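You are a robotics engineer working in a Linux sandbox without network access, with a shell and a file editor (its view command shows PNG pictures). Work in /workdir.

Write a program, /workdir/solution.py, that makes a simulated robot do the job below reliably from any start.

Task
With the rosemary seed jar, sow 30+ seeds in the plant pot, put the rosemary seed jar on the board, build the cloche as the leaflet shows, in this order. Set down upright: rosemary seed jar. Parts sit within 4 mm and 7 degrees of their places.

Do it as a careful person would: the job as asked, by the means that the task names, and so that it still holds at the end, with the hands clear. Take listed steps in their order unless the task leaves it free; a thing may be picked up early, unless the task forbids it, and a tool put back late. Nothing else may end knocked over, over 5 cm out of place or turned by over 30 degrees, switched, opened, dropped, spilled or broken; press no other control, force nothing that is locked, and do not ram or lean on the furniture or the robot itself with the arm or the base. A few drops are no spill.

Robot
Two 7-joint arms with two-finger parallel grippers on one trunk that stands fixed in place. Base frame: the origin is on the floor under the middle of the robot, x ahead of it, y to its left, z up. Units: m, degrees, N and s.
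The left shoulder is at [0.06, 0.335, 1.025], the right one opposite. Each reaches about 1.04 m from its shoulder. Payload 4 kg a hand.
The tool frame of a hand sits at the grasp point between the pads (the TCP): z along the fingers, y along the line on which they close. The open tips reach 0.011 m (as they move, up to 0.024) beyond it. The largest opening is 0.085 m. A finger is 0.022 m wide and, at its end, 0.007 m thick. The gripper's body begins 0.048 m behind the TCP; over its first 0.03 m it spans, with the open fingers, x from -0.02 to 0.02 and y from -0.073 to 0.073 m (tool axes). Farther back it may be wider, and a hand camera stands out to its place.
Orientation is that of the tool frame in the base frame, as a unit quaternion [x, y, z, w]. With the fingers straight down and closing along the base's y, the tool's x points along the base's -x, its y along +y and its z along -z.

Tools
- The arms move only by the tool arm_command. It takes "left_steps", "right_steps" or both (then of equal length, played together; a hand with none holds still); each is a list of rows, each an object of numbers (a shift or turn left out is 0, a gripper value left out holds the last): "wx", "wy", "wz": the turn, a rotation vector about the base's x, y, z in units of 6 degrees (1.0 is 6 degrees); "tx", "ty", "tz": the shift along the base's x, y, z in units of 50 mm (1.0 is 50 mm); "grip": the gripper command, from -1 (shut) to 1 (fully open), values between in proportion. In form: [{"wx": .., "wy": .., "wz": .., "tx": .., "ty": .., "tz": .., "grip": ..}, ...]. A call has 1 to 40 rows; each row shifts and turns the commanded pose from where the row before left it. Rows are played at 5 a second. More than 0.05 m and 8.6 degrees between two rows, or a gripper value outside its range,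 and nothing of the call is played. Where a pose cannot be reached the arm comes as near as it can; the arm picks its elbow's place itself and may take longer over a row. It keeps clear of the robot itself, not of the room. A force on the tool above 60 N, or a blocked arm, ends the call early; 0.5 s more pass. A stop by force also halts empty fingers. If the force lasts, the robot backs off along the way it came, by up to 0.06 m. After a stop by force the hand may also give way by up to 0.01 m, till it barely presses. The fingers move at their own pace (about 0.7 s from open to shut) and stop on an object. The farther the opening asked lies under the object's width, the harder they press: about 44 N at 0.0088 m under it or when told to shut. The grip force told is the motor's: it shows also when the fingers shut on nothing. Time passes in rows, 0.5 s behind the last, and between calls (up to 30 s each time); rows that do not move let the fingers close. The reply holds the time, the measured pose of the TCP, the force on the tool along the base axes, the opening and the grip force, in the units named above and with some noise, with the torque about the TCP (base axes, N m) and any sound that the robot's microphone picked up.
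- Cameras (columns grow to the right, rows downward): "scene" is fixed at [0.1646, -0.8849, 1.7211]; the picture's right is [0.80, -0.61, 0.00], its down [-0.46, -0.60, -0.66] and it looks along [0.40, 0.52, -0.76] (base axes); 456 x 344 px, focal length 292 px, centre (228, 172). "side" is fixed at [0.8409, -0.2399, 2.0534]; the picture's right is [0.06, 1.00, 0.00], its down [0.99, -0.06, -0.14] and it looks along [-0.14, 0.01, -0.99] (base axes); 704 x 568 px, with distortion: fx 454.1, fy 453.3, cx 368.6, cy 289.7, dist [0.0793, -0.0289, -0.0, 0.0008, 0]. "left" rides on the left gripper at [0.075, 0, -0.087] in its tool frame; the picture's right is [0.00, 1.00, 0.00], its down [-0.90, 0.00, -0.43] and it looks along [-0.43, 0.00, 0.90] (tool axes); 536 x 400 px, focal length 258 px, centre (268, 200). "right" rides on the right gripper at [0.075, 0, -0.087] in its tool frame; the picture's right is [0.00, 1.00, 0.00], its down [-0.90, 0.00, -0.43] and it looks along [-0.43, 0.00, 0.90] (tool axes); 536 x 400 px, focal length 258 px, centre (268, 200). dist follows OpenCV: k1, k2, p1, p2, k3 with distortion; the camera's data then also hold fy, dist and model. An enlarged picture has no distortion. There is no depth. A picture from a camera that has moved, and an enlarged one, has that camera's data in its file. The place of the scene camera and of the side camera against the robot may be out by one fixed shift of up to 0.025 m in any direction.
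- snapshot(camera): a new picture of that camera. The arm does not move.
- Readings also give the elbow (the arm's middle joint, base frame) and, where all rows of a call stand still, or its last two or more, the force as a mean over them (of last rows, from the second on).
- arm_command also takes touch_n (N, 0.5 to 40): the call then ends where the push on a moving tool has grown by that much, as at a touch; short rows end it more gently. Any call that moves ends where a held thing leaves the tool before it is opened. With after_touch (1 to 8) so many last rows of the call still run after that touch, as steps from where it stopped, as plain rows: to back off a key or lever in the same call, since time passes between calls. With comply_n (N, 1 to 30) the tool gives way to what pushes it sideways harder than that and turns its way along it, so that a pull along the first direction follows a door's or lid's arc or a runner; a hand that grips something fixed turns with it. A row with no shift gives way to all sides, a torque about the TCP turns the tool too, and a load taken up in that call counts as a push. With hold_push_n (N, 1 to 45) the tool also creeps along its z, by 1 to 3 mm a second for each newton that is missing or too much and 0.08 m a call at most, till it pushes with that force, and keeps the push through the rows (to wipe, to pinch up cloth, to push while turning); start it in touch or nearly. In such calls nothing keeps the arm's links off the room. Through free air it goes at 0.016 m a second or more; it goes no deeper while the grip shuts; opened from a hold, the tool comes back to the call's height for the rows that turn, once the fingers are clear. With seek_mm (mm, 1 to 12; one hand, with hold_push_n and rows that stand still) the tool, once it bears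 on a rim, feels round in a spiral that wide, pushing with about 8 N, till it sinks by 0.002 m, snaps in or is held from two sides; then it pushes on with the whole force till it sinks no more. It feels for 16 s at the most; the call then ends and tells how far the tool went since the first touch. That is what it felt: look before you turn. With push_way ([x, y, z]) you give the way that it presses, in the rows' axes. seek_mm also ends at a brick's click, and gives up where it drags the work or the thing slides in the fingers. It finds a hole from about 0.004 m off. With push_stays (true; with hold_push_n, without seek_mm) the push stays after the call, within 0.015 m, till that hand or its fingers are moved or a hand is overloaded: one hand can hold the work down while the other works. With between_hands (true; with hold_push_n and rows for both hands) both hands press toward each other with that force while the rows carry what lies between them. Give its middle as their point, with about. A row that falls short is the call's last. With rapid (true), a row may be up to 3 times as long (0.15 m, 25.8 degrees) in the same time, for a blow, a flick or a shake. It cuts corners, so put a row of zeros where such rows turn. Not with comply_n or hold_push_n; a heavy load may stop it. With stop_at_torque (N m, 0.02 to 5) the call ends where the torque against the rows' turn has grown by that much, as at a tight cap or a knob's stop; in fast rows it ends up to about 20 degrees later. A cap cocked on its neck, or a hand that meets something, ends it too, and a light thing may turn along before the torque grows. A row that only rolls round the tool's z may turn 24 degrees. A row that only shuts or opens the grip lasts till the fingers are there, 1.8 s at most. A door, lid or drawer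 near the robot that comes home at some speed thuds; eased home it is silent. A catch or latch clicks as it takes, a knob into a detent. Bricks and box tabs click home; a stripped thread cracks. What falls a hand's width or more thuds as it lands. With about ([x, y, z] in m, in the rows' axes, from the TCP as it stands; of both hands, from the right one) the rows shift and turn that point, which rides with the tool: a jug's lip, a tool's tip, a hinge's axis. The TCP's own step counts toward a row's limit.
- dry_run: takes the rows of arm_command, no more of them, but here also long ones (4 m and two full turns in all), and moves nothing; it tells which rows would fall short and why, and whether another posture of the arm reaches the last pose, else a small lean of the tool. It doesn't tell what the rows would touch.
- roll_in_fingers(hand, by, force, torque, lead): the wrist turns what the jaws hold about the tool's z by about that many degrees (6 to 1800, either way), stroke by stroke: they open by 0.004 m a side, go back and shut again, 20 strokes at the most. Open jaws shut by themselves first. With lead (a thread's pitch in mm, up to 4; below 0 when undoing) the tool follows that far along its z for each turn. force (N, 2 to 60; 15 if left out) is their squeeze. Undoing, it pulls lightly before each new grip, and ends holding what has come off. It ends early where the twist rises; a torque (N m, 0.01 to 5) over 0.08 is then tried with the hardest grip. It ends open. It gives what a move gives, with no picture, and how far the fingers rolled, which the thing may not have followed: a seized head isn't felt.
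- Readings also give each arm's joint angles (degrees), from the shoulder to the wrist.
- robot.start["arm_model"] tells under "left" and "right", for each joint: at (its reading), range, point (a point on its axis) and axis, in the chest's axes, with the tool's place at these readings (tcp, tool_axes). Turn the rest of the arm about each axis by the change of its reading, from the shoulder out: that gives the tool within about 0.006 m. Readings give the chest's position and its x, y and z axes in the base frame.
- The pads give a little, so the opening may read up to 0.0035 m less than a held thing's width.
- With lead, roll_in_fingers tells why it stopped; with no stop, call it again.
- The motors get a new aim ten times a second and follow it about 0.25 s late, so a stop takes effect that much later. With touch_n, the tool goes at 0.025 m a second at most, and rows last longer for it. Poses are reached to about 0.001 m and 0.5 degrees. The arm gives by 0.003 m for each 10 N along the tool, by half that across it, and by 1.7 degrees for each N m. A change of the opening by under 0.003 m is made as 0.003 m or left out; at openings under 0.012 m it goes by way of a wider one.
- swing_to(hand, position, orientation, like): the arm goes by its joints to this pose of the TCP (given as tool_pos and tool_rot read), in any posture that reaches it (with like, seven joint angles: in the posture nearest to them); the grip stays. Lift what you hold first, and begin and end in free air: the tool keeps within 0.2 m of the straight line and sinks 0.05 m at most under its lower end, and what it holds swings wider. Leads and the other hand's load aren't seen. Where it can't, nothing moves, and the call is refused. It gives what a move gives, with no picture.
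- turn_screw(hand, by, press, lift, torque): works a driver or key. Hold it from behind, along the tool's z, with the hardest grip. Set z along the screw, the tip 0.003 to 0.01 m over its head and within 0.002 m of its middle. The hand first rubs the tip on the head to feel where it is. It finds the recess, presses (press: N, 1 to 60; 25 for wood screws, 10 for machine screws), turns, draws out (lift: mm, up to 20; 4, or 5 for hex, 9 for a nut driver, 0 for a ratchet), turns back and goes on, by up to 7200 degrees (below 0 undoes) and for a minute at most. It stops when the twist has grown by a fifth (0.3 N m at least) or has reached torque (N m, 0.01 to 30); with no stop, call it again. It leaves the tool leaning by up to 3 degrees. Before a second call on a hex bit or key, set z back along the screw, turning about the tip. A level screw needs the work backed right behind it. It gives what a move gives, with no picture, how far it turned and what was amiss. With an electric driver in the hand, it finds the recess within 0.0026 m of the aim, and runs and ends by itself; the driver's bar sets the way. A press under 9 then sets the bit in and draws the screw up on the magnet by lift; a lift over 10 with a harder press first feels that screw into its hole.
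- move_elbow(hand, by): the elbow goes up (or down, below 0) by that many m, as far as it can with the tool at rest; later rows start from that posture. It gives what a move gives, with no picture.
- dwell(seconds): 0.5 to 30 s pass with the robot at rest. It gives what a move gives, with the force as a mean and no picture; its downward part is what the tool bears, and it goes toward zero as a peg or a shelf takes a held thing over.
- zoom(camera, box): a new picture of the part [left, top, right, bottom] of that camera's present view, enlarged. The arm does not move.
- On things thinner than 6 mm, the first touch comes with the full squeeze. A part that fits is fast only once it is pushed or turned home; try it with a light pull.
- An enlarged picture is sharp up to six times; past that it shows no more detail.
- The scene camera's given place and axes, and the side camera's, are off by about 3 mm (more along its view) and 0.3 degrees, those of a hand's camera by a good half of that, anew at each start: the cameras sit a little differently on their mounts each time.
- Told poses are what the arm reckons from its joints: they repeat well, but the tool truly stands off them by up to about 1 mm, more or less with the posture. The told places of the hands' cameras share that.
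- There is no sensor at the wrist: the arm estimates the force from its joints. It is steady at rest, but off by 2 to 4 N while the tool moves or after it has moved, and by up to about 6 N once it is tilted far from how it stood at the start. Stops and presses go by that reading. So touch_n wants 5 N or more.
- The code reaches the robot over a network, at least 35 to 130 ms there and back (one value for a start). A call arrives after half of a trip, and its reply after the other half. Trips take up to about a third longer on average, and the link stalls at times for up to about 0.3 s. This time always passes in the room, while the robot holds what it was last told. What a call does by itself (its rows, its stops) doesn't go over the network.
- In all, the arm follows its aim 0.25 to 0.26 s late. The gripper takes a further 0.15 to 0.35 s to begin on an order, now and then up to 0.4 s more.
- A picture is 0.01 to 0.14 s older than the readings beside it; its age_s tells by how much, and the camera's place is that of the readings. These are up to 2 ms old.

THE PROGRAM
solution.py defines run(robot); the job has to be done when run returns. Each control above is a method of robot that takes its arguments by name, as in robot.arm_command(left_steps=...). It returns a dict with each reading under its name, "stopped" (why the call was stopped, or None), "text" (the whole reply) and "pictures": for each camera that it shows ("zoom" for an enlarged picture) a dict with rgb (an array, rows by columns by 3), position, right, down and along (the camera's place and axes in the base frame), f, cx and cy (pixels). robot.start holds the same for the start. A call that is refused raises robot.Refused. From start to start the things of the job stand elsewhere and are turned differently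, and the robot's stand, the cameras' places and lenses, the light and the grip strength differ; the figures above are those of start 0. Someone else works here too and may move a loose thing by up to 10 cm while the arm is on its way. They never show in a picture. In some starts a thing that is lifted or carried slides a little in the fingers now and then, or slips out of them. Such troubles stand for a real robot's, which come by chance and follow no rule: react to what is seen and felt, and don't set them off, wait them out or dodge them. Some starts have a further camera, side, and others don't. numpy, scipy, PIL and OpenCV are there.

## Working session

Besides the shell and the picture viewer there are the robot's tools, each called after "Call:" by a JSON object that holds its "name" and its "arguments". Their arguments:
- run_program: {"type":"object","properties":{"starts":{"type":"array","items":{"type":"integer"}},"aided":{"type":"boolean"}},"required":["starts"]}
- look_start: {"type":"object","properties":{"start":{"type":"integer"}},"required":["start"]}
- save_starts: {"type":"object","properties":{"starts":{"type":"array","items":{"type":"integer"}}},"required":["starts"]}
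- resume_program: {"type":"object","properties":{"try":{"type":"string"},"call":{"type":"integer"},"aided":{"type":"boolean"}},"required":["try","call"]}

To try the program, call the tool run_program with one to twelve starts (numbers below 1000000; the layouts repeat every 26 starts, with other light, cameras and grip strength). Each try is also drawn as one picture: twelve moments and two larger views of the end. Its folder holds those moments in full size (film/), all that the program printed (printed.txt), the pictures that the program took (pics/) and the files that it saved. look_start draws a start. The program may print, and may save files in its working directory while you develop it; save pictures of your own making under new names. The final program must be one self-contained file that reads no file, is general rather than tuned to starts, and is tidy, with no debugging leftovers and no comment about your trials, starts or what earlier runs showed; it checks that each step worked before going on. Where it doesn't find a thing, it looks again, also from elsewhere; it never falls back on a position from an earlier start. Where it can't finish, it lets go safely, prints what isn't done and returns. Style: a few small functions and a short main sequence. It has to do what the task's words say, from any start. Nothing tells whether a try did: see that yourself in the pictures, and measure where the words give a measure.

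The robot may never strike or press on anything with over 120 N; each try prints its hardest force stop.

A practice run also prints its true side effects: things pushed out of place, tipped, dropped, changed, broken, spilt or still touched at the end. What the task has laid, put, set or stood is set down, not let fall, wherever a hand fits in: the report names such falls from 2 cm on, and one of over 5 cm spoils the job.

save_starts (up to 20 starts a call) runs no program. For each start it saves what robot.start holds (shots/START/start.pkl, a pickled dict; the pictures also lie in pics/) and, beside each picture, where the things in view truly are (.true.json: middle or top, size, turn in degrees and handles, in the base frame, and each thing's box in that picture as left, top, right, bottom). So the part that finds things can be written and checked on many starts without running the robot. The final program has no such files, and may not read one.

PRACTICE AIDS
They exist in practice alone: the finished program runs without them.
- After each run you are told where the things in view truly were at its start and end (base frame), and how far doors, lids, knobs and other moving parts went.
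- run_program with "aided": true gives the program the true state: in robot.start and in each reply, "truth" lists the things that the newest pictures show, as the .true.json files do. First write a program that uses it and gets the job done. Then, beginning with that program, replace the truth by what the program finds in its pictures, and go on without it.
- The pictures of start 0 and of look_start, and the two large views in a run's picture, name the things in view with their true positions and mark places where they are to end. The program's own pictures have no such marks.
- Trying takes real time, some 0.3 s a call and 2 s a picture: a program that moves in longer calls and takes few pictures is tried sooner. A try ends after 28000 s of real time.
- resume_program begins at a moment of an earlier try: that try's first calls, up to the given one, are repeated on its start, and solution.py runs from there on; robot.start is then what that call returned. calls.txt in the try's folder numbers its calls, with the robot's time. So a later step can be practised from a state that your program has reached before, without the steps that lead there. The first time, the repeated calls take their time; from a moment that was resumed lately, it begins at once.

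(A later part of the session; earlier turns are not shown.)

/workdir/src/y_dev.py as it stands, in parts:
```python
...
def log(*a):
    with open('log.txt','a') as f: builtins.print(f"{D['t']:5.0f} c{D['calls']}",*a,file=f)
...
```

Call:
{"name": "run_program", "arguments": {"starts": [26,27,28,29,30,31,32,33,34,35,36,37], "aided": true}}

```text
start 26: the program ran to its end; ended at 425 s after 259 calls; force stops 0; side effects: none; picture: runs/020_start26/film.png
truly, at the start (base frame, m): rosemary seed jar middle [0.697, 0.279, 0.843], turned -76.0 degrees; plant pot middle [0.924, -0.106, 0.846], turned 79.0 degrees; board top [0.656, -0.09, 0.808], turned -92.0 degrees; cloche dish middle [0.656, -0.09, 0.826], turned -92.0 degrees; plant stake middle [0.618, 0.144, 0.869], turned -92.0 degrees; stem thermometer middle [0.711, 0.146, 0.869], turned -92.0 degrees; clear dome middle [0.65, -0.285, 0.901], turned -92.0 degrees; vent plug middle [0.711, 0.058, 0.82], turned -92.0 degrees; cloche board middle [0.656, -0.09, 0.804], turned -92.0 degrees
truly, at the end (base frame, m): rosemary seed jar middle [0.602, 0.046, 0.851], turned -88.0 degrees; plant pot middle [0.655, -0.089, 0.878], turned 79.0 degrees; board top [0.656, -0.091, 0.808], turned -92.0 degrees; cloche dish middle [0.656, -0.091, 0.826], turned -92.0 degrees; plant stake middle [0.658, -0.032, 0.872], turned -91.0 degrees; stem thermometer middle [0.656, -0.147, 0.872], turned -127.0 degrees; clear dome middle [0.656, -0.089, 0.908], turned -65.0 degrees; vent plug middle [0.656, -0.09, 1.001], turned -128.0 degrees; cloche board middle [0.656, -0.091, 0.804], turned -92.0 degrees; stake holder middle [0.663, 0.144, 0.823], turned -92.0 degrees
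truly, parts that move: seed drawer slides from 0 (shut) to 300 (open) mm: 0 at the start, 0 to 0 on the way, 0 at the end; kitchen scale tare button slides from 0 (shut) to 2 (open) mm: -0 at the start, -0 to -0 on the way, -0 at the end; label drawer slides from 0 (shut) to 300 (open) mm: 0 at the start, 0 to 0 on the way, 0 at the end; mister nozzle turns from 0 (shut) to 90 (open) degrees: 90 at the start, 90 to 90 on the way, 90 at the end; mister trigger turns from 0 (shut) to 20 (open) degrees: -0 at the start, -0 to -0 on the way, -0 at the end
Done: the seeds are sown, the jar is on the board and the cloche is built.

start 27: the program ran to its end; ended at 393 s after 258 calls; force stops 0; side effects: none; picture: runs/020_start27/film.png
truly, at the start (base frame, m): rosemary seed jar middle [0.695, 0.283, 0.843], turned -87.0 degrees; plant pot middle [0.911, 0.024, 0.846], turned 121.0 degrees; board top [0.668, -0.043, 0.808], turned -90.0 degrees; cloche dish middle [0.668, -0.043, 0.826], turned -90.0 degrees; plant stake middle [0.621, 0.19, 0.869], turned -90.0 degrees; stem thermometer middle [0.714, 0.195, 0.869], turned -89.0 degrees; clear dome middle [0.67, -0.237, 0.901], turned -90.0 degrees; vent plug middle [0.717, 0.108, 0.82], turned -90.0 degrees
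truly, at the end (base frame, m): rosemary seed jar middle [0.608, 0.093, 0.851], turned -3.0 degrees; plant pot middle [0.669, -0.042, 0.878], turned 110.0 degrees; board top [0.668, -0.043, 0.808], turned -90.0 degrees; cloche dish middle [0.668, -0.043, 0.826], turned -90.0 degrees; plant stake middle [0.667, 0.017, 0.872], turned -90.0 degrees; stem thermometer middle [0.672, -0.1, 0.872], turned -134.0 degrees; clear dome middle [0.668, -0.041, 0.908], turned -66.0 degrees; vent plug middle [0.668, -0.042, 1.001], turned -126.0 degrees; cloche board middle [0.668, -0.043, 0.804], turned -90.0 degrees; stake holder middle [0.666, 0.193, 0.823], turned -89.0 degrees
truly, parts that move: seed drawer slides from 0 (shut) to 300 (open) mm: 0 at the start, 0 to 0 on the way, 0 at the end; label drawer slides from 0 (shut) to 300 (open) mm: 0 at the start, 0 to 0 on the way, 0 at the end; mister nozzle turns from 0 (shut) to 90 (open) degrees: 90 at the start, 90 to 90 on the way, 90 at the end; mister trigger turns from 0 (shut) to 20 (open) degrees: -0 at the start, -0 to -0 on the way, -0 at the end
Done: the seeds are sown, the jar is on the board and the cloche is built.

start 28: the program ran to its end; ended at 480 s after 287 calls; force stops 0; side effects: none; picture: runs/020_start28/film.png
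truly, at the start (base frame, m): rosemary seed jar middle [0.68, 0.309, 0.843], turned -92.0 degrees; plant pot middle [0.893, -0.04, 0.846], turned 154.0 degrees; board top [0.665, -0.085, 0.81], turned 95.0 degrees; cloche dish middle [0.665, -0.085, 0.828], turned 95.0 degrees; plant stake middle [0.729, -0.318, 0.872], turned 95.0 degrees; stem thermometer middle [0.637, -0.325, 0.871], turned 95.0 degrees; clear dome middle [0.647, 0.109, 0.903], turned 95.0 degrees; vent plug middle [0.628, -0.239, 0.822], turned 95.0 degrees; cloche leaflet middle [0.596, -0.654, 0.933], turned -91.0 degrees
truly, at the end (base frame, m): rosemary seed jar middle [0.697, -0.232, 0.853], turned -129.0 degrees; plant pot middle [0.665, -0.086, 0.879], turned 177.0 degrees; board top [0.665, -0.085, 0.81], turned 95.0 degrees; cloche dish middle [0.665, -0.085, 0.828], turned 95.0 degrees; plant stake middle [0.668, -0.142, 0.874], turned 95.0 degrees; stem thermometer middle [0.637, -0.325, 0.871], turned 95.0 degrees; clear dome middle [0.647, 0.109, 0.903], turned 95.0 degrees; vent plug middle [0.628, -0.239, 0.822], turned 95.0 degrees
truly, parts that move: seed drawer slides from 0 (shut) to 300 (open) mm: 0 at the start, 0 to 0 on the way, 0 at the end; label drawer slides from 0 (shut) to 300 (open) mm: 0 at the start, 0 to 0 on the way, 0 at the end; mister nozzle turns from 0 (shut) to 90 (open) degrees: 90 at the start, 90 to 90 on the way, 90 at the end; mister trigger turns from 0 (shut) to 20 (open) degrees: -0 at the start, -0 to -0 on the way, -0 at the end; cloth drawer slides from 0 (shut) to 300 (open) mm: 0 at the start, 0 to 0 on the way, 0 at the end; propagator switch turns from -12 (shut) to 12 (open) degrees: -12 at the start, -12 to -12 on the way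, -12 at the end
Setback: the stake is not in the fingers.
the stake is not in the fingers
Setback: the thermometer was moved.
Setback: the thermometer was moved.
Setback: the thermometer was moved.
Setback: the thermometer was moved.
Stopped: the thermometer could not be put in its place. Not done: thermometer, dome, plug.

start 29: the program ran to its end; ended at 456 s after 274 calls; force stops 0; side effects: none; picture: runs/020_start29/film.png
truly, at the start (base frame, m): rosemary seed jar middle [0.65, 0.39, 0.843], turned -87.0 degrees; plant pot middle [0.877, -0.103, 0.846], turned -118.0 degrees; board top [0.616, 0.029, 0.808], turned -91.0 degrees; cloche dish middle [0.616, 0.029, 0.826], turned -91.0 degrees; plant stake middle [0.577, 0.263, 0.869], turned -91.0 degrees; stem thermometer middle [0.67, 0.265, 0.869], turned -91.0 degrees; clear dome middle [0.612, -0.166, 0.901], turned -91.0 degrees; vent plug middle [0.67, 0.178, 0.82], turned -91.0 degrees; stake holder middle [0.622, 0.264, 0.823], turned -91.0 degrees; cloche board middle [0.616, 0.029, 0.804], turned -91.0 degrees; wooden dibber middle [0.785, 0.351, 0.813], turned 82.0 degrees
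truly, at the end (base frame, m): rosemary seed jar middle [0.599, 0.166, 0.851], turned -2.0 degrees; plant pot middle [0.615, 0.03, 0.878], turned -101.0 degrees; board top [0.617, 0.029, 0.808], turned -91.0 degrees; cloche dish middle [0.617, 0.031, 0.826], turned -91.0 degrees; plant stake middle [0.617, 0.089, 0.872], turned -91.0 degrees; stem thermometer middle [0.618, -0.03, 0.872], turned -136.0 degrees; clear dome middle [0.616, 0.032, 0.908], turned -67.0 degrees; vent plug middle [0.616, 0.032, 1.001], turned -139.0 degrees; cloche board middle [0.617, 0.029, 0.804], turned -91.0 degrees; stake holder middle [0.622, 0.265, 0.823], turned -90.0 degrees
truly, parts that move: seed drawer slides from 0 (shut) to 300 (open) mm: 0 at the start, 0 to 0 on the way, 0 at the end; kitchen scale tare button slides from 0 (shut) to 2 (open) mm: -0 at the start, -0 to -0 on the way, -0 at the end; mister nozzle turns from 0 (shut) to 90 (open) degrees: 90 at the start, 90 to 90 on the way, 90 at the end; mister trigger turns from 0 (shut) to 20 (open) degrees: -0 at the start, -0 to -0 on the way, -0 at the end; label drawer slides from 0 (shut) to 300 (open) mm: 0 at the start, 0 to 0 on the way, 0 at the end
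Done: the seeds are sown, the jar is on the board and the cloche is built.

start 30: the program ran to its end; ended at 429 s after 254 calls; force stops 0; side effects: none; picture: runs/020_start30/film.png
truly, at the start (base frame, m): rosemary seed jar middle [0.681, 0.269, 0.843], turned -84.0 degrees; plant pot middle [0.86, -0.174, 0.846], turned -76.0 degrees; board top [0.617, -0.075, 0.808], turned -90.0 degrees; cloche dish middle [0.617, -0.075, 0.826], turned -90.0 degrees; plant stake middle [0.571, 0.158, 0.869], turned -90.0 degrees; stem thermometer middle [0.664, 0.163, 0.869], turned -90.0 degrees; clear dome middle [0.618, -0.27, 0.901], turned -90.0 degrees; vent plug middle [0.666, 0.075, 0.82], turned -90.0 degrees; stake holder middle [0.616, 0.16, 0.823], turned -90.0 degrees; cloche board middle [0.617, -0.075, 0.804], turned -90.0 degrees
truly, at the end (base frame, m): rosemary seed jar middle [0.556, 0.047, 0.851], turned -87.0 degrees; plant pot middle [0.616, -0.074, 0.878], turned -39.0 degrees; board top [0.617, -0.075, 0.808], turned -90.0 degrees; cloche dish middle [0.617, -0.075, 0.826], turned -90.0 degrees; plant stake middle [0.617, -0.017, 0.872], turned -90.0 degrees; stem thermometer middle [0.619, -0.136, 0.872], turned -125.0 degrees; clear dome middle [0.618, -0.076, 0.908], turned -66.0 degrees; vent plug middle [0.618, -0.077, 1.001], turned -93.0 degrees; cloche board middle [0.617, -0.075, 0.804], turned -90.0 degrees; stake holder middle [0.616, 0.16, 0.823], turned -89.0 degrees
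truly, parts that move: seed drawer slides from 0 (shut) to 300 (open) mm: 0 at the start, 0 to 0 on the way, 0 at the end; kitchen scale tare button slides from 0 (shut) to 2 (open) mm: -0 at the start, -0 to -0 on the way, -0 at the end; mister nozzle turns from 0 (shut) to 90 (open) degrees: 90 at the start, 90 to 90 on the way, 90 at the end; mister trigger turns from 0 (shut) to 20 (open) degrees: -0 at the start, -0 to -0 on the way, -0 at the end; label drawer slides from 0 (shut) to 300 (open) mm: 0 at the start, 0 to 0 on the way, 0 at the end
Done: the seeds are sown, the jar is on the board and the cloche is built.

start 31: the program ran to its end; ended at 383 s after 251 calls; force stops 0; side effects: none; picture: runs/020_start31/film.png
truly, at the start (base frame, m): rosemary seed jar middle [0.673, 0.323, 0.843], turned -82.0 degrees; plant pot middle [0.883, -0.199, 0.846], turned 139.0 degrees; board top [0.653, -0.031, 0.808], turned -91.0 degrees; cloche dish middle [0.653, -0.031, 0.826], turned -91.0 degrees; plant stake middle [0.613, 0.202, 0.869], turned -91.0 degrees; stem thermometer middle [0.705, 0.205, 0.869], turned -91.0 degrees; clear dome middle [0.649, -0.226, 0.901], turned -91.0 degrees; vent plug middle [0.706, 0.118, 0.82], turned -91.0 degrees; cloche leaflet middle [0.665, -0.656, 0.933], turned -88.0 degrees; stake holder middle [0.658, 0.204, 0.823], turned -91.0 degrees
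truly, at the end (base frame, m): rosemary seed jar middle [0.593, 0.092, 0.851], turned -122.0 degrees; plant pot middle [0.653, -0.029, 0.878], turned -168.0 degrees; board top [0.653, -0.031, 0.808], turned -91.0 degrees; cloche dish middle [0.653, -0.03, 0.826], turned -91.0 degrees; plant stake middle [0.654, 0.028, 0.872], turned -91.0 degrees; stem thermometer middle [0.652, -0.091, 0.872], turned -115.0 degrees; clear dome middle [0.652, -0.029, 0.908], turned -79.0 degrees; vent plug middle [0.652, -0.029, 1.001], turned -91.0 degrees
truly, parts that move: seed drawer slides from 0 (shut) to 300 (open) mm: 0 at the start, 0 to 0 on the way, 0 at the end; label drawer slides from 0 (shut) to 300 (open) mm: 0 at the start, 0 to 0 on the way, 0 at the end; mister nozzle turns from 0 (shut) to 90 (open) degrees: 90 at the start, 90 to 90 on the way, 90 at the end; mister trigger turns from 0 (shut) to 20 (open) degrees: -0 at the start, -0 to -0 on the way, -0 at the end; propagator switch turns from -12 (shut) to 12 (open) degrees: -12 at the start, -12 to -12 on the way, -12 at the end; cloth drawer slides from 0 (shut) to 300 (open) mm: 0 at the start, 0 to 0 on the way, 0 at the end
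Done: the seeds are sown, the jar is on the board and the cloche is built.

start 32: the program ran to its end; ended at 406 s after 249 calls; force stops 0; side effects: none; picture: runs/020_start32/film.png
truly, at the start (base frame, m): rosemary seed jar middle [0.628, 0.308, 0.843], turned -78.0 degrees; plant pot middle [0.841, -0.066, 0.846], turned -82.0 degrees; board top [0.612, -0.05, 0.808], turned -90.0 degrees; cloche dish middle [0.612, -0.05, 0.826], turned -90.0 degrees; plant stake middle [0.565, 0.183, 0.869], turned -90.0 degrees; stem thermometer middle [0.657, 0.188, 0.869], turned -89.0 degrees; clear dome middle [0.613, -0.245, 0.901], turned -90.0 degrees; vent plug middle [0.66, 0.101, 0.82], turned -90.0 degrees; cloche board middle [0.612, -0.05, 0.804], turned -90.0 degrees
truly, at the end (base frame, m): rosemary seed jar middle [0.549, 0.086, 0.851], turned -63.0 degrees; plant pot middle [0.612, -0.05, 0.878], turned -82.0 degrees; board top [0.612, -0.05, 0.808], turned -90.0 degrees; cloche dish middle [0.612, -0.05, 0.826], turned -90.0 degrees; plant stake middle [0.611, 0.009, 0.872], turned -90.0 degrees; stem thermometer middle [0.613, -0.107, 0.872], turned -107.0 degrees; clear dome middle [0.611, -0.05, 0.908], turned -66.0 degrees; vent plug middle [0.612, -0.05, 1.002], turned -102.0 degrees; cloche board middle [0.612, -0.05, 0.804], turned -90.0 degrees; stake holder middle [0.61, 0.187, 0.823], turned -88.0 degrees
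truly, parts that move: seed drawer slides from 0 (shut) to 300 (open) mm: 0 at the start, 0 to 0 on the way, 0 at the end; label drawer slides from 0 (shut) to 300 (open) mm: 0 at the start, 0 to 0 on the way, 0 at the end; mister nozzle turns from 0 (shut) to 90 (open) degrees: 90 at the start, 90 to 90 on the way, 90 at the end; mister trigger turns from 0 (shut) to 20 (open) degrees: -0 at the start, -0 to -0 on the way, -0 at the end
Done: the seeds are sown, the jar is on the board and the cloche is built.

start 33: the program ran to its end; ended at 497 s after 321 calls; force stops 0; side effects: none; picture: runs/020_start33/film.png
truly, at the start (base frame, m): rosemary seed jar middle [0.605, 0.307, 0.843], turned -77.0 degrees; plant pot middle [0.84, -0.025, 0.846], turned 120.0 degrees; board top [0.559, -0.049, 0.808], turned -89.0 degrees; cloche dish middle [0.559, -0.049, 0.826], turned -89.0 degrees; plant stake middle [0.51, 0.183, 0.869], turned -89.0 degrees; stem thermometer middle [0.603, 0.189, 0.869], turned -89.0 degrees; clear dome middle [0.563, -0.244, 0.901], turned -89.0 degrees; vent plug middle [0.607, 0.102, 0.82], turned -89.0 degrees; stake holder middle [0.555, 0.186, 0.823], turned -89.0 degrees; cloche board middle [0.559, -0.049, 0.804], turned -89.0 degrees; wooden dibber middle [0.735, 0.251, 0.813], turned 82.0 degrees
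truly, at the end (base frame, m): rosemary seed jar middle [0.497, 0.087, 0.851], turned -64.0 degrees; plant pot middle [0.561, -0.049, 0.878], turned 135.0 degrees; board top [0.559, -0.049, 0.808], turned -89.0 degrees; cloche dish middle [0.559, -0.049, 0.826], turned -89.0 degrees; plant stake middle [0.51, 0.189, 0.869], turned -88.0 degrees; stem thermometer middle [0.564, -0.109, 0.872], turned -130.0 degrees; clear dome middle [0.558, -0.049, 0.908], turned -65.0 degrees; vent plug middle [0.559, -0.049, 1.001], turned -130.0 degrees; cloche board middle [0.559, -0.049, 0.804], turned -89.0 degrees; stake holder middle [0.555, 0.186, 0.823], turned -88.0 degrees; cloche leaflet middle [0.563, -0.631, 0.933], turned -87.0 degrees
truly, parts that move: seed drawer slides from 0 (shut) to 300 (open) mm: 0 at the start, 0 to 0 on the way, 0 at the end; label drawer slides from 0 (shut) to 300 (open) mm: 0 at the start, 0 to 0 on the way, 0 at the end; mister nozzle turns from 0 (shut) to 90 (open) degrees: 90 at the start, 90 to 90 on the way, 90 at the end; mister trigger turns from 0 (shut) to 20 (open) degrees: -0 at the start, -0 to -0 on the way, -0 at the end
Setback: the plug is not in the fingers.
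the plug is not in the fingers
Setback: the plug is not in the fingers.
the plug is not in the fingers
Done: the seeds are sown, the jar is on the board and the cloche is built.

start 34: the program ran to its end; ended at 408 s after 248 calls; force stops 0; side effects: none; picture: runs/020_start34/film.png
truly, at the start (base frame, m): rosemary seed jar middle [0.658, 0.361, 0.843], turned -92.0 degrees; plant pot middle [0.835, -0.105, 0.846], turned 168.0 degrees; board top [0.622, -0.044, 0.808], turned -92.0 degrees; cloche dish middle [0.622, -0.044, 0.826], turned -92.0 degrees; plant stake middle [0.583, 0.19, 0.869], turned -92.0 degrees; stem thermometer middle [0.676, 0.192, 0.869], turned -92.0 degrees; clear dome middle [0.616, -0.239, 0.901], turned -92.0 degrees; vent plug middle [0.676, 0.105, 0.82], turned -92.0 degrees; stake holder middle [0.628, 0.191, 0.823], turned -92.0 degrees; cloche board middle [0.622, -0.044, 0.804], turned -92.0 degrees
truly, at the end (base frame, m): rosemary seed jar middle [0.564, 0.077, 0.851], turned -129.0 degrees; plant pot middle [0.62, -0.045, 0.878], turned 179.0 degrees; board top [0.622, -0.044, 0.808], turned -92.0 degrees; cloche dish middle [0.622, -0.044, 0.826], turned -92.0 degrees; plant stake middle [0.623, 0.014, 0.872], turned -92.0 degrees; stem thermometer middle [0.622, -0.104, 0.872], turned -114.0 degrees; clear dome middle [0.621, -0.043, 0.908], turned -56.0 degrees; vent plug middle [0.622, -0.043, 1.001], turned -92.0 degrees; cloche board middle [0.622, -0.044, 0.804], turned -92.0 degrees; stake holder middle [0.629, 0.193, 0.823], turned -90.0 degrees
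truly, parts that move: seed drawer slides from 0 (shut) to 300 (open) mm: 0 at the start, 0 to 0 on the way, 0 at the end; label drawer slides from 0 (shut) to 300 (open) mm: 0 at the start, 0 to 0 on the way, 0 at the end; kitchen scale tare button slides from 0 (shut) to 2 (open) mm: -0 at the start, -0 to -0 on the way, -0 at the end; mister nozzle turns from 0 (shut) to 90 (open) degrees: 90 at the start, 90 to 90 on the way, 90 at the end; mister trigger turns from 0 (shut) to 20 (open) degrees: -0 at the start, -0 to -0 on the way, -0 at the end
Done: the seeds are sown, the jar is on the board and the cloche is built.

start 35: the program ran to its end; ended at 400 s after 246 calls; force stops 0; side effects: none; picture: runs/020_start35/film.png
truly, at the start (base frame, m): rosemary seed jar middle [0.669, 0.338, 0.843], turned -96.0 degrees; plant pot middle [0.851, -0.023, 0.846], turned 71.0 degrees; board top [0.626, -0.018, 0.808], turned -90.0 degrees; cloche dish middle [0.626, -0.018, 0.826], turned -90.0 degrees; plant stake middle [0.582, 0.216, 0.869], turned -90.0 degrees; stem thermometer middle [0.675, 0.22, 0.869], turned -90.0 degrees; clear dome middle [0.624, -0.213, 0.901], turned -90.0 degrees; vent plug middle [0.677, 0.132, 0.82], turned -90.0 degrees; cloche board middle [0.626, -0.018, 0.804], turned -90.0 degrees; stake holder middle [0.627, 0.217, 0.823], turned -90.0 degrees
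truly, at the end (base frame, m): rosemary seed jar middle [0.566, 0.118, 0.851], turned -11.0 degrees; plant pot middle [0.627, -0.016, 0.878], turned 72.0 degrees; board top [0.626, -0.018, 0.808], turned -90.0 degrees; cloche dish middle [0.626, -0.018, 0.826], turned -90.0 degrees; plant stake middle [0.626, 0.041, 0.872], turned -91.0 degrees; stem thermometer middle [0.627, -0.079, 0.872], turned -144.0 degrees; clear dome middle [0.625, -0.017, 0.908], turned -67.0 degrees; vent plug middle [0.625, -0.017, 1.001], turned -115.0 degrees; cloche board middle [0.626, -0.018, 0.804], turned -90.0 degrees; stake holder middle [0.627, 0.217, 0.823], turned -90.0 degrees
truly, parts that move: seed drawer slides from 0 (shut) to 300 (open) mm: 0 at the start, 0 to 0 on the way, 0 at the end; kitchen scale tare button slides from 0 (shut) to 2 (open) mm: -0 at the start, -0 to -0 on the way, -0 at the end; label drawer slides from 0 (shut) to 300 (open) mm: 0 at the start, 0 to 0 on the way, 0 at the end; mister nozzle turns from 0 (shut) to 90 (open) degrees: 90 at the start, 90 to 90 on the way, 90 at the end; mister trigger turns from 0 (shut) to 20 (open) degrees: -0 at the start, -0 to -0 on the way, -0 at the end
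Done: the seeds are sown, the jar is on the board and the cloche is built.

start 36: the program ran to its end; ended at 418 s after 246 calls; force stops 0; side effects: none; picture: runs/020_start36/film.png
truly, at the start (base frame, m): rosemary seed jar middle [0.641, 0.372, 0.843], turned -77.0 degrees; plant pot middle [0.875, -0.016, 0.846], turned -42.0 degrees; board top [0.633, -0.036, 0.808], turned -90.0 degrees; cloche dish middle [0.633, -0.036, 0.826], turned -90.0 degrees; plant stake middle [0.587, 0.197, 0.869], turned -90.0 degrees; stem thermometer middle [0.68, 0.202, 0.869], turned -90.0 degrees; clear dome middle [0.633, -0.231, 0.901], turned -90.0 degrees; vent plug middle [0.683, 0.114, 0.82], turned -90.0 degrees; stake holder middle [0.632, 0.199, 0.823], turned -90.0 degrees
truly, at the end (base frame, m): rosemary seed jar middle [0.572, 0.088, 0.851], turned -129.0 degrees; plant pot middle [0.631, -0.035, 0.878], turned -30.0 degrees; board top [0.633, -0.036, 0.808], turned -90.0 degrees; cloche dish middle [0.633, -0.036, 0.826], turned -90.0 degrees; plant stake middle [0.632, 0.023, 0.872], turned -90.0 degrees; stem thermometer middle [0.713, -0.187, 0.815], turned -127.0 degrees; clear dome middle [0.633, -0.231, 0.901], turned -90.0 degrees; vent plug middle [0.683, 0.114, 0.82], turned -90.0 degrees
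truly, parts that move: seed drawer slides from 0 (shut) to 300 (open) mm: 0 at the start, 0 to 0 on the way, 0 at the end; label drawer slides from 0 (shut) to 300 (open) mm: 0 at the start, 0 to 0 on the way, 0 at the end; kitchen scale tare button slides from 0 (shut) to 2 (open) mm: -0 at the start, -0 to -0 on the way, -0 at the end; mister trigger turns from 0 (shut) to 20 (open) degrees: -0 at the start, -0 to -0 on the way, -0 at the end; mister nozzle turns from 0 (shut) to 90 (open) degrees: 90 at the start, 90 to 90 on the way, 90 at the end; left vent slider slides from 0 (shut) to 10 (open) mm: 0 at the start, 0 to 0 on the way, 0 at the end; propagator switch turns from -12 (shut) to 12 (open) degrees: -12 at the start, -12 to -12 on the way, -12 at the end
The thermometer does not sit in its place.
Setback: the thermometer was moved.
Setback: the thermometer was moved.
Setback: the thermometer was moved.
Stopped: the thermometer could not be put in its place. Not done: thermometer, dome, plug.

start 37: the program ran to its end; ended at 454 s after 311 calls; force stops 0; side effects: none; picture: runs/020_start37/film.png
truly, at the start (base frame, m): rosemary seed jar middle [0.578, 0.326, 0.843], turned -79.0 degrees; plant pot middle [0.856, 0.03, 0.846], turned -174.0 degrees; board top [0.575, -0.032, 0.808], turned -89.0 degrees; cloche dish middle [0.575, -0.032, 0.826], turned -89.0 degrees; plant stake middle [0.527, 0.2, 0.869], turned -89.0 degrees; stem thermometer middle [0.62, 0.206, 0.869], turned -89.0 degrees; clear dome middle [0.577, -0.227, 0.901], turned -89.0 degrees; vent plug middle [0.623, 0.118, 0.82], turned -89.0 degrees; cloche board middle [0.575, -0.032, 0.804], turned -89.0 degrees; stake holder middle [0.572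, 0.203, 0.823], turned -89.0 degrees; label drawer middle [0.621, -0.05, 0.689], slid to 0.0 (shut 0.0, open 0.3)
truly, at the end (base frame, m): rosemary seed jar middle [0.51, 0.105, 0.851], turned -90.0 degrees; plant pot middle [0.574, -0.032, 0.878], turned -174.0 degrees; board top [0.575, -0.032, 0.808], turned -89.0 degrees; cloche dish middle [0.575, -0.032, 0.826], turned -89.0 degrees; plant stake middle [0.574, 0.025, 0.872], turned -90.0 degrees; stem thermometer middle [0.578, -0.093, 0.872], turned -176.0 degrees; clear dome middle [0.574, -0.032, 0.908], turned -66.0 degrees; vent plug middle [0.575, -0.032, 1.006], turned -98.0 degrees
truly, parts that move: label drawer slides from 0 (shut) to 300 (open) mm: 0 at the start, 0 to 0 on the way, 0 at the end; seed drawer slides from 0 (shut) to 300 (open) mm: 0 at the start, 0 to 0 on the way, 0 at the end; kitchen scale tare button slides from 0 (shut) to 2 (open) mm: -0 at the start, -0 to -0 on the way, -0 at the end; mister nozzle turns from 0 (shut) to 90 (open) degrees: 90 at the start, 90 to 90 on the way, 90 at the end; mister trigger turns from 0 (shut) to 20 (open) degrees: -0 at the start, -0 to -0 on the way, -0 at the end
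Setback: the plug is not in the fingers.
the plug is not in the fingers
Stopped: not found standing: dome, plug. Not done: plug.
```

```bash
cd /workdir; cat > w/sum.sh <<'E'
for d in /workdir/runs/$1_start*; do echo "== ${d##*/} seeds $(grep count_seeds $d/log.txt | awk '{print $4}' | tr '\n' ' ') $(grep END $d/log.txt | cut -d' ' -f6- | sed 's/END //' | tr '\n' ';' | cut -c1-230)"; done
E
sh w/sum.sh 020; grep -h -E 'MOVED' runs/020_*/log.txt | awk '{print $4}' | sort | uniq -c; grep -E 'MOVED' runs/020_*/log.txt | grep -v -E 'MOVED (thermometer|stake)' | cut -c10-120 | head -50
```

```text
== 020_start26 seeds 148  pot [-1.0 2.0] z -0 tilt 0;stake [-0.0 0.5] z -0 tilt 0;thermometer [2.0 2.5] z -0 tilt 2;dome [0.0 2.0] z -0 tilt 0;plug [0.0 1.0] z -0 tilt 0;
== 020_start27 seeds 141  pot [1.0 1.0] z -0 tilt 0;stake [-1.0 1.5] z -0 tilt 1;thermometer [4.0 1.5] z -1 tilt 4;dome [0.0 2.0] z -0 tilt 0;plug [0.0 1.0] z -0 tilt 0;
== 020_start28 seeds 117  pot [0.0 -1.0] z 1 tilt 1;stake [-2.1 1.3] z 2 tilt 1;thermometer [-22.9 -298.3] z -2 tilt 5;dome [-18.0 194.0] z -7 tilt 1;plug [-37.0 -154.0] z -180 tilt 1;
== 020_start29 seeds 120  pot [-2.0 -1.0] z -0 tilt 0;stake [-1.0 -0.5] z -0 tilt 0;thermometer [2.0 -2.5] z -1 tilt 5;dome [-1.0 1.0] z -0 tilt 0;plug [-1.0 1.0] z -0 tilt 0;
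== 020_start30 seeds 178  pot [-1.0 1.0] z -0 tilt 0;stake [0.0 -0.5] z -0 tilt 0;thermometer [2.0 -2.5] z -1 tilt 4;dome [1.0 -1.0] z -0 tilt 0;plug [1.0 -2.0] z -0 tilt 0;
== 020_start31 seeds 142  pot [0.0 1.0] z -0 tilt 0;stake [-0.0 -0.5] z -0 tilt 0;thermometer [0.0 -2.5] z -1 tilt 3;dome [-1.0 1.0] z -0 tilt 0;plug [-1.0 1.0] z -0 tilt 0;
== 020_start32 seeds 114  pot [0.0 0.0] z -0 tilt 0;stake [-1.0 0.5] z -0 tilt 0;thermometer [1.0 1.5] z -0 tilt 1;dome [-1.0 0.0] z -0 tilt 0;plug [0.0 0.0] z -0 tilt 1;
== 020_start33 seeds 54  pot [2.0 0.0] z -0 tilt 0;stake [-48.0 179.5] z -3 tilt 5;thermometer [4.0 -1.5] z -1 tilt 4;dome [-1.0 0.0] z -0 tilt 0;plug [0.0 0.0] z -0 tilt 0;
== 020_start34 seeds 128  pot [-2.0 -1.0] z -0 tilt 0;stake [-1.0 -0.5] z -0 tilt 0;thermometer [2.0 -1.5] z -0 tilt 3;dome [-1.0 1.0] z -0 tilt 0;plug [0.0 1.0] z -0 tilt 0;
== 020_start35 seeds 54  pot [1.0 2.0] z -0 tilt 0;stake [0.0 0.5] z -0 tilt 0;thermometer [1.0 -2.5] z -0 tilt 4;dome [-1.0 1.0] z -0 tilt 0;plug [-1.0 1.0] z -0 tilt 0;
== 020_start36 seeds 37  pot [-2.0 1.0] z -0 tilt 0;stake [-1.0 0.5] z -0 tilt 0;thermometer [80.0 -92.5] z -9 tilt 90;dome [0.0 -195.0] z -7 tilt 0;plug [50.0 150.0] z -181 tilt 0;
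== 020_start37 seeds 48  pot [-1.0 0.0] z -0 tilt 0;stake [0.0 -1.5] z -0 tilt 1;thermometer [2.0 -2.5] z -1 tilt 4;dome [-1.0 0.0] z -0 tilt 0;plug [0.0 0.0] z 4 tilt 3;
      1 holder
      3 pot
start29/log.txt:  336 c208 MOVED pot [-2.0 1.0 -3.0] yaw 6.0 tilt 0
start31/log.txt:  241 c163 MOVED holder [1.0 3.0 0.0] yaw 2.0 tilt 0
start31/log.txt:  265 c182 MOVED pot [2.0 2.0 0.0] yaw 3.0 tilt 0
start35/log.txt:  289 c184 MOVED pot [1.0 3.0 0.0] yaw 2.0 tilt 0
```

```bash
cd /workdir; grep -n -E 'stake|holder|thermo|PRINT|begin|lower|stop' runs/020_start28/log.txt | cut -c1-150 | sed -n '14,75p'
```

```text
57:  219 c126 begin ('right', 'y5 l20', ['linf', 'r14', 'linf', 'r45', 'linf', 'r43'])
58:  222 c129   see 043_holder 0.54(0.54) d [-2.7 -0.4 3.9] err [-1.5 0.2 2.9] dyaw 0.1 
59:  224 c131   see 044_holder 0.52(0.52) d [0.6 0.3 -1.0] err [-0.9 0.5 1.9] dyaw 0.2 
60:  226 c133   see 045_holder 0.56(0.56) d [-1.2 -0.3 1.9] err [-2.2 0.2 3.8] dyaw 0.3 
61:  227 c135   see 046_holder 0.62(0.62) d [0.2 0.1 -1.0] err [-2.0 0.3 2.8] dyaw 0.1 
62:  233 c139 stop: stopped in row 5 (right hand): the held thing left the tool; F [-0.1, 0.3, 2.6] w 0.0 []
63:  234 c141   see 047_held-stake 0.77(0.55) d [-3.2 -1.9 0.0] err [-3.9 2.6 30.9] dyaw -0.6 tilt 1.8/3 w 0.0
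64:  236 c143   see 048_held-stake 0.83(0.63) d [-5.6 0.6 0.0] err [-5.9 1.9 41.7] dyaw -0.2 tilt 4.6/3 w 0.0
65:  242 c147   NOT 049_held-stake 0.29(0.29) d [14.7 13.5 0.0] err [-50.8 178.8 121.9] dyaw 0.2 tilt 9.7/3 w 0.0
66:  242 c148   NOT 050_held-stake 0.29(0.29) d [14.8 12.4 0.0] err [-50.7 178.3 121.9] dyaw 0.2 tilt 9.4/3 w 0.0
67:  242 c148 PRINT Setback: the stake is not in the fingers.
68:  242 c149   NOT 051_held-stake 0.25(0.25) d [4.4 -1.0 0.0] err [-56.2 171.7 121.9] dyaw 0.2 tilt 2.4/3 w 0.0
69:  242 c150   NOT 052_held-stake 0.25(0.25) d [14.1 2.8 0.0] err [-51.4 173.6 121.9] dyaw 0.2 tilt 7.3/3 w 0.0
70:  242 c150 PRINT the stake is not in the fingers
71:  266 c155 begin ('left', 'y0 l36', ['r0', 'l0', 'r0', 'r1'])
74:  266 c162   NOT 056_thermometer 0.46(0.46) d [1.3 -1.5 0.0] err [-175.7 205.5 2.8] 
75:  266 c163   NOT 057_thermometer 0.64(0.42) d [-0.4 -2.0 0.0] err [-5.4 1.0 2.8] 
76:  266 c164   NOT 058_thermometer 0.65(0.24) d [-1.7 1.6 0.0] err [249.3 -91.4 2.8] 
77:  266 c165   NOT 059_thermometer 0.32(0.32) d [1.8 -2.1 0.0] err [-167.2 236.9 2.8] 
78:  272 c166 begin ('left', 'y0 l36', ['l0', 'r0'])
79:  272 c171   see 061_thermometer 0.82(0.41) d [1.9 -1.7 0.0] err [-3.1 1.3 2.8] 
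80:  272 c172   see 062_holder 0.63(0.63) d [7.5 1.0 0.0]  
81:  293 c174 begin ('right', 'y4 l20', ['linf', 'r14', 'linf', 'r23', 'linf', 'r32', 'l1'])
82:  296 c177   see 063_holder 0.52(0.52) d [-3.5 0.3 0.2] err [-2.0 0.7 3.0] dyaw 0.1 
83:  298 c179   see 064_holder 0.54(0.54) d [0.4 -0.5 -0.4] err [-1.6 0.2 2.6] dyaw 0.1 
84:  300 c181   see 065_holder 0.61(0.61) d [-0.9 0.1 0.5] err [-2.5 0.4 3.1] dyaw 0.2 
85:  301 c183   see 066_holder 0.58(0.58) d [0.0 -0.1 -0.7] err [-2.5 0.3 2.5] dyaw 0.1 
86:  307 c188   see 067_held-stake 1.00(0.84) d [1.0 0.4 0.0] err [-0.7 0.8 0.2] dyaw 0.4 tilt 0.5/1 w 3.2
87:  313 c192   see 068_held-stake 1.20(0.91) d [0.3 -0.3 0.0] err [-1.2 0.7 0.9] dyaw -0.1 tilt 0.3/1 w 3.2
89:  318 c197   see 069_held-stake 1.11(0.82) d [0.1 0.3 0.0] err [-1.5 1.3 0.6] dyaw -0.2 tilt 0.4/1 w 3.2
90:  318 c198   see 070_stake-socket 0.64(0.64) d [-2.8 0.2 0.0] err [-3.1 0.2 3.5] dyaw -0.2 
91:  324 c203 stop: stopped in row 6 (right hand): the force on the tool changed F [-2.5, -0.4, 1.7] w 0.0032 []
92:  324 c203 lower (True, 'foot 0.8413 aim 0.8275', [-2.5, -0.4, 1.7])
93:  326 c205   see 071_held-stake 1.12(0.83) d [-0.7 -0.3 0.0] err [-1.0 0.5 1.2] dyaw -0.1 tilt 0.1/1 w 3.2
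94:  326 c206   see 072_stake-socket 0.59(0.59) d [-2.7 -0.4 0.0] err [-3.0 -0.4 3.5] dyaw -0.4 
95:  330 c208 lower (False, 'foot 0.8272 aim 0.8275', [-1.5, -1.8, 2.2])
96:  333 c211   see 073_stake 0.54(0.54) d [-5.2 2.4 0.0] err [-3.5 1.1 1.5] dyaw 0.9 
97:  333 c211 sits ('stake', True)
98:  338 c213 begin ('right', 'y-36 l20', ['linf', 'r0'])
99:  340 c216   NOT 074_thermometer 0.59(0.18) d [-15.2 7.0 0.0] err [-18.3 8.3 2.5] 
100:  341 c217 PRINT Setback: the thermometer was moved.
101:  365 c220 begin ('left', 'y0 l36', ['l0', 'r0', 'r1'])
104:  365 c227   NOT 078_thermometer 0.43(0.43) d [0.5 -4.3 0.0] err [-172.5 206.7 2.5] 
105:  365 c228   see 079_thermometer 0.66(0.42) d [-0.0 -2.1 0.0] err [-5.0 0.9 2.5] 
106:  382 c230 begin ('right', 'y-36 l20', ['linf', 'r0', 'l1'])
107:  384 c233   NOT 080_thermometer 0.59(0.37) d [-2.3 0.7 0.0] err [-7.3 1.6 2.5] 
108:  386 c234 PRINT Setback: the thermometer was moved.
109:  400 c237 begin ('left', 'y0 l36', ['l0', 'r0', 'r0'])
112:  400 c244   NOT 084_thermometer 0.46(0.46) d [2.3 -1.3 0.0] err [-174.7 205.7 2.5] 
113:  400 c245   NOT 085_thermometer 0.65(0.41) d [3.8 -10.5 0.0] err [-5.2 0.5 2.5] 
114:  400 c246   NOT 086_thermometer 0.64(0.23) d [-0.8 1.2 0.0] err [250.2 -91.8 2.5] 
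115:  400 c247   NOT 087_thermometer 0.30(0.30) d [-1.5 2.2 0.0] err [-46.5 101.2 2.5] 
116:  406 c248 begin ('left', 'y0 l36', ['l0', 'r0'])
117:  406 c253   see 089_thermometer 0.81(0.39) d [1.8 -1.2 0.0] err [-3.2 1.8 2.5] 
118:  421 c255 begin ('right', 'y-36 l20', ['linf', 'r0', 'l1'])
119:  424 c258   NOT 090_thermometer 0.60(0.19) d [-14.3 6.6 0.0] err [-17.5 8.4 2.5] 
120:  425 c259 PRINT Setback: the thermometer was moved.
121:  440 c262 begin ('left', 'y0 l36', ['l0', 'r0', 'r0'])
124:  440 c269   NOT 094_thermometer 0.45(0.45) d [-1.7 -2.6 0.0] err [-174.7 208.4 2.5] 
125:  440 c270   see 095_thermometer 0.66(0.42) d [0.3 -1.9 0.0] err [-4.7 1.1 2.5] 
126:  458 c272 begin ('right', 'y-36 l20', ['linf', 'r0', 'l1'])
127:  460 c275   NOT 096_thermometer 0.64(0.23) d [-12.7 6.9 0.0] err [-17.4 7.9 2.5] 
```

```bash
cd /workdir; echo 33; grep -E 'stake|holder|PRINT|begin|lower|stop|plug' runs/020_start33/log.txt | cut -c1-140 | sed -n '11,32p'; echo ...; grep -E 'PRINT|begin|lower|stop|plug' runs/020_start33/log.txt | cut -c1-140 | tail -42
```

```text
33
  211 c121   see 036_holder 0.62(0.62) d [-1.0 -0.6 -1.1] err [0.5 0.0 -1.1] dyaw 0.1 
  213 c123   see 037_holder 0.60(0.60) d [0.3 -0.1 -0.0] err [0.8 -0.1 -1.2] dyaw 0.2 
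  215 c125   see 038_holder 0.59(0.59) d [-0.5 0.2 0.6] err [0.3 0.1 -0.6] dyaw 0.0 
  218 c127   see 039_holder 0.61(0.61) d [0.1 -0.3 0.2] err [0.4 -0.2 -0.4] dyaw 0.1 
  224 c132   see 040_held-stake 0.93(0.86) d [0.1 -0.5 0.0] err [0.8 0.1 0.1] dyaw 0.2 tilt 0.0/0 w 3.3
  225 c133 stop: stopped in row 4 (right hand): the held thing left the tool; F [-2.3, -0.1, -0.2] w 0.0 ['head pan, tilt: [-0.8, 46.0]']
  227 c135   see 041_held-stake 0.41(0.33) d [-1.0 3.2 0.0] err [0.4 -1.6 91.4] dyaw 0.3 tilt 1.6/4 w 0.0
  232 c139   see 042_held-stake 0.41(0.21) d [5.3 -3.1 0.0] err [52.9 -174.9 123.2] dyaw 0.5 tilt 2.9/4 w 0.0
  238 c144   see 043_held-stake 0.61(0.61) d [-12.6 -3.8 0.0] err [43.3 -177.0 41.7] dyaw 0.2 tilt 6.1/4 w 0.0
  238 c145   see 044_stake-socket 0.55(0.55) d [-2.4 -1.4 0.0] err [-0.4 -0.5 -0.4] dyaw -0.3 
  244 c148 lower (False, 'foot 0.8225 aim 0.8236', [-1.8, -0.7, 0.4])
  246 c151   NOT 045_stake 0.01(0.01) d [3.5 0.6 0.0] err [53.4 -176.9 2.6] dyaw -1.6 
  246 c151 sits ('stake', False)
  256 c153 begin ('right', 'y0 l36', ['l0', 'r0'])
  256 c154   see 046_stake 0.27(0.27) d [-2.0 -7.9 0.0] err [48.0 -185.5 2.6] dyaw -0.6 
  256 c154 sits ('stake', True)
  274 c156 begin ('left', 'y12 l20', ['l0', 'rinf', 'r4'])
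  304 c183 lower (False, 'foot 0.8238 aim 0.8236', [0.7, -0.7, 1.2])
  324 c193 begin ('right', 'y-36 l20', ['linf', 'r0', 'l1'])
  353 c217 lower (False, 'foot 0.8451 aim 0.8446', [-1.4, -1.0, -0.7])
  360 c223 stop: stopped in row 10 (right hand): the force on the tool change F [-0.7, -1.0, 0.9] w 0.0377 ['head pan, tilt: [-0.8, 46.0]']
  360 c223 lower (True, 'foot 0.8148 aim 0.8086', [-0.7, -1.0, 0.9])
...
  360 c223 stop: stopped in row 10 (right hand): the force on the tool change F [-0.7, -1.0, 0.9] w 0.0377 ['head pan, tilt: [-0.8, 46.0]']
  360 c223 lower (True, 'foot 0.8148 aim 0.8086', [-0.7, -1.0, 0.9])
  383 c229 begin ('left', 'y-48 l15', ['l7', 'rinf', 'l10', 'r24', 'l17', 'r32', 'r0'])
  386 c232   see 065_plug 0.72(0.46) d [-2.4 -1.4 -0.6] err [-0.9 -0.5 -0.6] 
  388 c234   see 066_plug 0.74(0.50) d [0.2 -0.2 0.2] err [-0.7 -0.7 -0.4] 
  389 c236   see 067_plug 0.71(0.51) d [0.2 -0.1 -0.8] err [-0.5 -0.8 -1.2] 
  391 c238   see 068_plug 0.67(0.51) d [0.0 -0.1 0.2] err [-0.5 -0.9 -1.0] 
  396 c243   NOT 069_plug 0.53(0.44) d [-0.2 -0.4 -0.6] err [-0.4 -0.6 -1.2] tilt 0.0/0 w 38.1
  396 c244   NOT 070_plug 0.52(0.43) d [-0.8 -0.1 -0.1] err [-1.0 -0.3 -0.7] tilt 0.0/0 w 38.1
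  396 c244 PRINT Setback: the plug is not in the fingers.
  396 c245   NOT 071_plug 0.54(0.45) d [-0.3 -0.4 -0.5] err [-0.5 -0.6 -1.1] tilt 0.0/0 w 38.1
  396 c246   NOT 072_plug 0.53(0.45) d [-0.3 -0.3 -0.5] err [-0.5 -0.5 -1.1] tilt 0.0/0 w 38.1
  396 c246 PRINT the plug is not in the fingers
  408 c250 begin ('left', 'y0 l36', ['l0', 'r0'])
  408 c256   see 075_plug 0.88(0.58) d [2.0 0.7 0.0] err [0.0 1.7 -1.0] 
  419 c257 begin ('left', 'y-36 l15', ['l7', 'r51', 'l11', 'r24', 'l19', 'r36'])
  422 c260   see 076_plug 0.75(0.46) d [0.1 -2.4 0.4] err [0.1 -0.7 -0.6] 
  423 c262   see 077_plug 0.75(0.47) d [-0.2 0.2 -0.0] err [-0.1 -0.5 -0.6] 
  425 c264   see 078_plug 0.72(0.45) d [-0.1 0.4 -0.1] err [-0.2 -0.1 -0.8] 
  426 c266   see 079_plug 0.73(0.49) d [0.1 -0.1 0.2] err [-0.1 -0.2 -0.6] 
  431 c271   see 080_plug 0.67(0.47) d [1.2 0.1 -0.5] err [0.1 -0.4 -0.8] tilt 0.1/0 w 37.7
  438 c275   NOT 081_plug 0.55(0.46) d [0.1 0.7 0.4] err [-0.6 0.1 -1.1] tilt 0.0/0 w 37.7
  438 c276   NOT 082_plug 0.55(0.47) d [0.1 0.7 0.4] err [-0.6 0.1 -1.1] tilt 0.0/0 w 37.7
  438 c276 PRINT Setback: the plug is not in the fingers.
  438 c277   see 083_plug 0.56(0.47) d [0.3 0.3 -0.0] err [-0.4 -0.2 -1.6] tilt 0.0/0 w 37.7
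  444 c281   NOT 084_plug 0.53(0.46) d [-0.2 0.2 0.1] err [-0.1 -0.5 -1.0] tilt 0.1/0 w 37.7
  444 c282   NOT 085_plug 0.54(0.46) d [-0.2 0.3 0.2] err [-0.1 -0.5 -1.0] tilt 0.1/0 w 37.7
  444 c282 PRINT the plug is not in the fingers
  454 c286 begin ('left', 'y0 l36', ['l56', 'l0', 'r0'])
  454 c292   see 088_plug 0.89(0.59) d [1.5 -1.7 0.0] err [-0.5 1.3 -0.6] 
  464 c293 begin ('left', 'y-48 l15', ['l7', 'rinf', 'l9', 'r23', 'l16', 'r32'])
  467 c296   see 089_plug 0.83(0.57) d [-0.8 -1.6 0.5] err [-1.3 -0.3 -0.1] 
  469 c298   see 090_plug 0.77(0.54) d [0.4 -0.4 -0.9] err [-0.9 -0.7 -0.9] 
  470 c300   see 091_plug 0.71(0.51) d [-0.0 0.5 0.2] err [-0.9 -0.2 -0.7] 
  472 c302   see 092_plug 0.70(0.54) d [0.4 -0.5 -0.5] err [-0.5 -0.7 -1.2] 
  476 c307   see 093_plug 0.55(0.46) d [-0.0 0.7 0.5] err [-0.3 0.3 -0.1] tilt 0.0/0 w 38.1
  483 c311   see 094_plug 0.55(0.46) d [-0.0 0.1 0.1] err [-0.9 0.8 -0.5] tilt 0.2/0 w 38.1
  492 c317 lower (False, 'foot 0.9811 aim 0.9688', [-0.9, 1.6, 16.2])
  495 c320   see 096_plug 0.68(0.52) d [1.5 -0.7 -0.7] err [-0.3 -0.5 -0.9] 
  495 c320 sits ('plug', True)
  495 c320 PRINT Done: the seeds are sown, the jar is on the board and the cloche is built.
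  497 c321 END plug [0.0 0.0] z -0 tilt 0
```

```bash
cd /workdir; echo 36; grep -E 'thermo|PRINT|begin|lower|stop|sound' runs/020_start36/log.txt | cut -c1-170 | sed -n '13,32p'; echo 37; tail -48 runs/020_start37/log.txt | cut -c1-140 | grep -v -E 'NOT [0-9]+_(plug|dome) 0.[0-3]' | head -40
```

```text
36
  270 c161   see 049_thermometer 0.93(0.43) d [0.3 0.3 0.0] err [0.7 2.0 1.1] 
  272 c163   see 050_thermometer 0.90(0.40) d [-0.3 -0.2 0.0] err [0.4 1.8 1.1] 
  273 c165   see 051_thermometer 0.77(0.36) d [-0.2 -0.0 0.0] err [0.1 1.8 1.1] 
  278 c170   see 052_held-thermometer 0.67(0.67) d [-4.6 -5.6 0.3] err [-2.3 -0.7 1.7] tilt 4.0/5 w 14.0
  287 c174   see 053_held-thermometer 0.70(0.70) d [0.0 -0.1 -0.3] err [-2.2 1.3 -0.1] tilt 2.4/3 w 14.0
  293 c179   see 054_held-thermometer 0.53(0.53) d [8.2 -5.1 -3.3] err [2.0 -1.4 -2.9] tilt 4.2/3 w 14.0
  293 c180   see 055_thermometer-socket 0.51(0.51) d [-2.2 -2.3 0.0] err [-1.4 0.5 0.1] 
  300 c185 lower (False, 'foot 0.8234 aim 0.8241', [-0.5, -0.4, 1.8])
  305 c190   NOT 056_thermometer 0.41(0.09) d [-12.6 -13.1 0.0] err [-91.9 82.1 9.1] 
  305 c190 sits ('thermometer', False)
  327 c193 begin ('right', 'y0 l36', ['l0', 'r0', 'l1'])
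  327 c194   NOT 057_thermometer 0.16(0.16) d [-9.1 5.0 0.0] err [-88.3 100.3 9.1] 
  327 c194 sits ('thermometer', False)
  330 c195 begin ('right', 'y0 l36', ['l0', 'r0'])
  330 c196   NOT 058_thermometer 0.33(0.33) d [5.0 -11.1 0.0] err [-74.2 84.2 9.1] 
  330 c196 sits ('thermometer', False)
  330 c196 PRINT The thermometer does not sit in its place.
  333 c197 begin ('right', 'y0 l36', ['l0', 'r0'])
  333 c204   see 062_thermometer 0.73(0.36) d [-1.4 0.9 0.0] err [-86.4 65.9 16.9] 
  347 c205 begin ('right', 'y-36 l20', ['l5', 'r5'])
37
  404 c255   NOT 077_plug 0.49(0.49) d [-0.7 2.1 0.0] err [-59.7 148.1 -186.2] 
  404 c256   NOT 078_plug 0.41(0.28) d [-2.3 -8.2 0.0] err [42.7 -18.2 -186.2] 
  411 c259 begin ('left', 'y0 l36', ['l0', 'r0'])
  411 c268   NOT 086_plug 0.43(0.43) d [-0.8 1.1 0.0] err [-75.8 147.1 -186.2] 
  411 c269   NOT 087_plug 0.40(0.32) d [2.8 2.0 0.0] err [527.8 324.0 -186.2] 
  420 c272 begin ('left', 'y0 l36', ['l0', 'r1'])
  420 c281   NOT 095_plug 0.50(0.50) d [0.3 1.7 0.0] err [-50.7 147.7 -186.2] 
  428 c285 begin ('left', 'y0 l36', ['l0', 'rinf'])
  448 c299 begin ('right', 'y0 l36', ['linf', 'r0', 'l1'])
  448 c308   NOT 113_plug 0.48(0.21) d [10.4 4.9 0.0] err [31.4 94.9 -186.2] 
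  448 c309   NOT 114_plug 0.44(0.44) d [2.2 1.6 0.0] err [-64.8 167.6 -186.2] 
  448 c311 PRINT Stopped: not found standing: dome, plug. Not done: plug.
  448 c311 END pot [-1.0 0.0] z -0 tilt 0
  448 c311 END stake [0.0 -1.5] z -0 tilt 1
  448 c311 END thermometer [2.0 -2.5] z -1 tilt 4
  448 c311 END dome [-1.0 0.0] z -0 tilt 0
  448 c311 END plug [0.0 0.0] z 4 tilt 3
```

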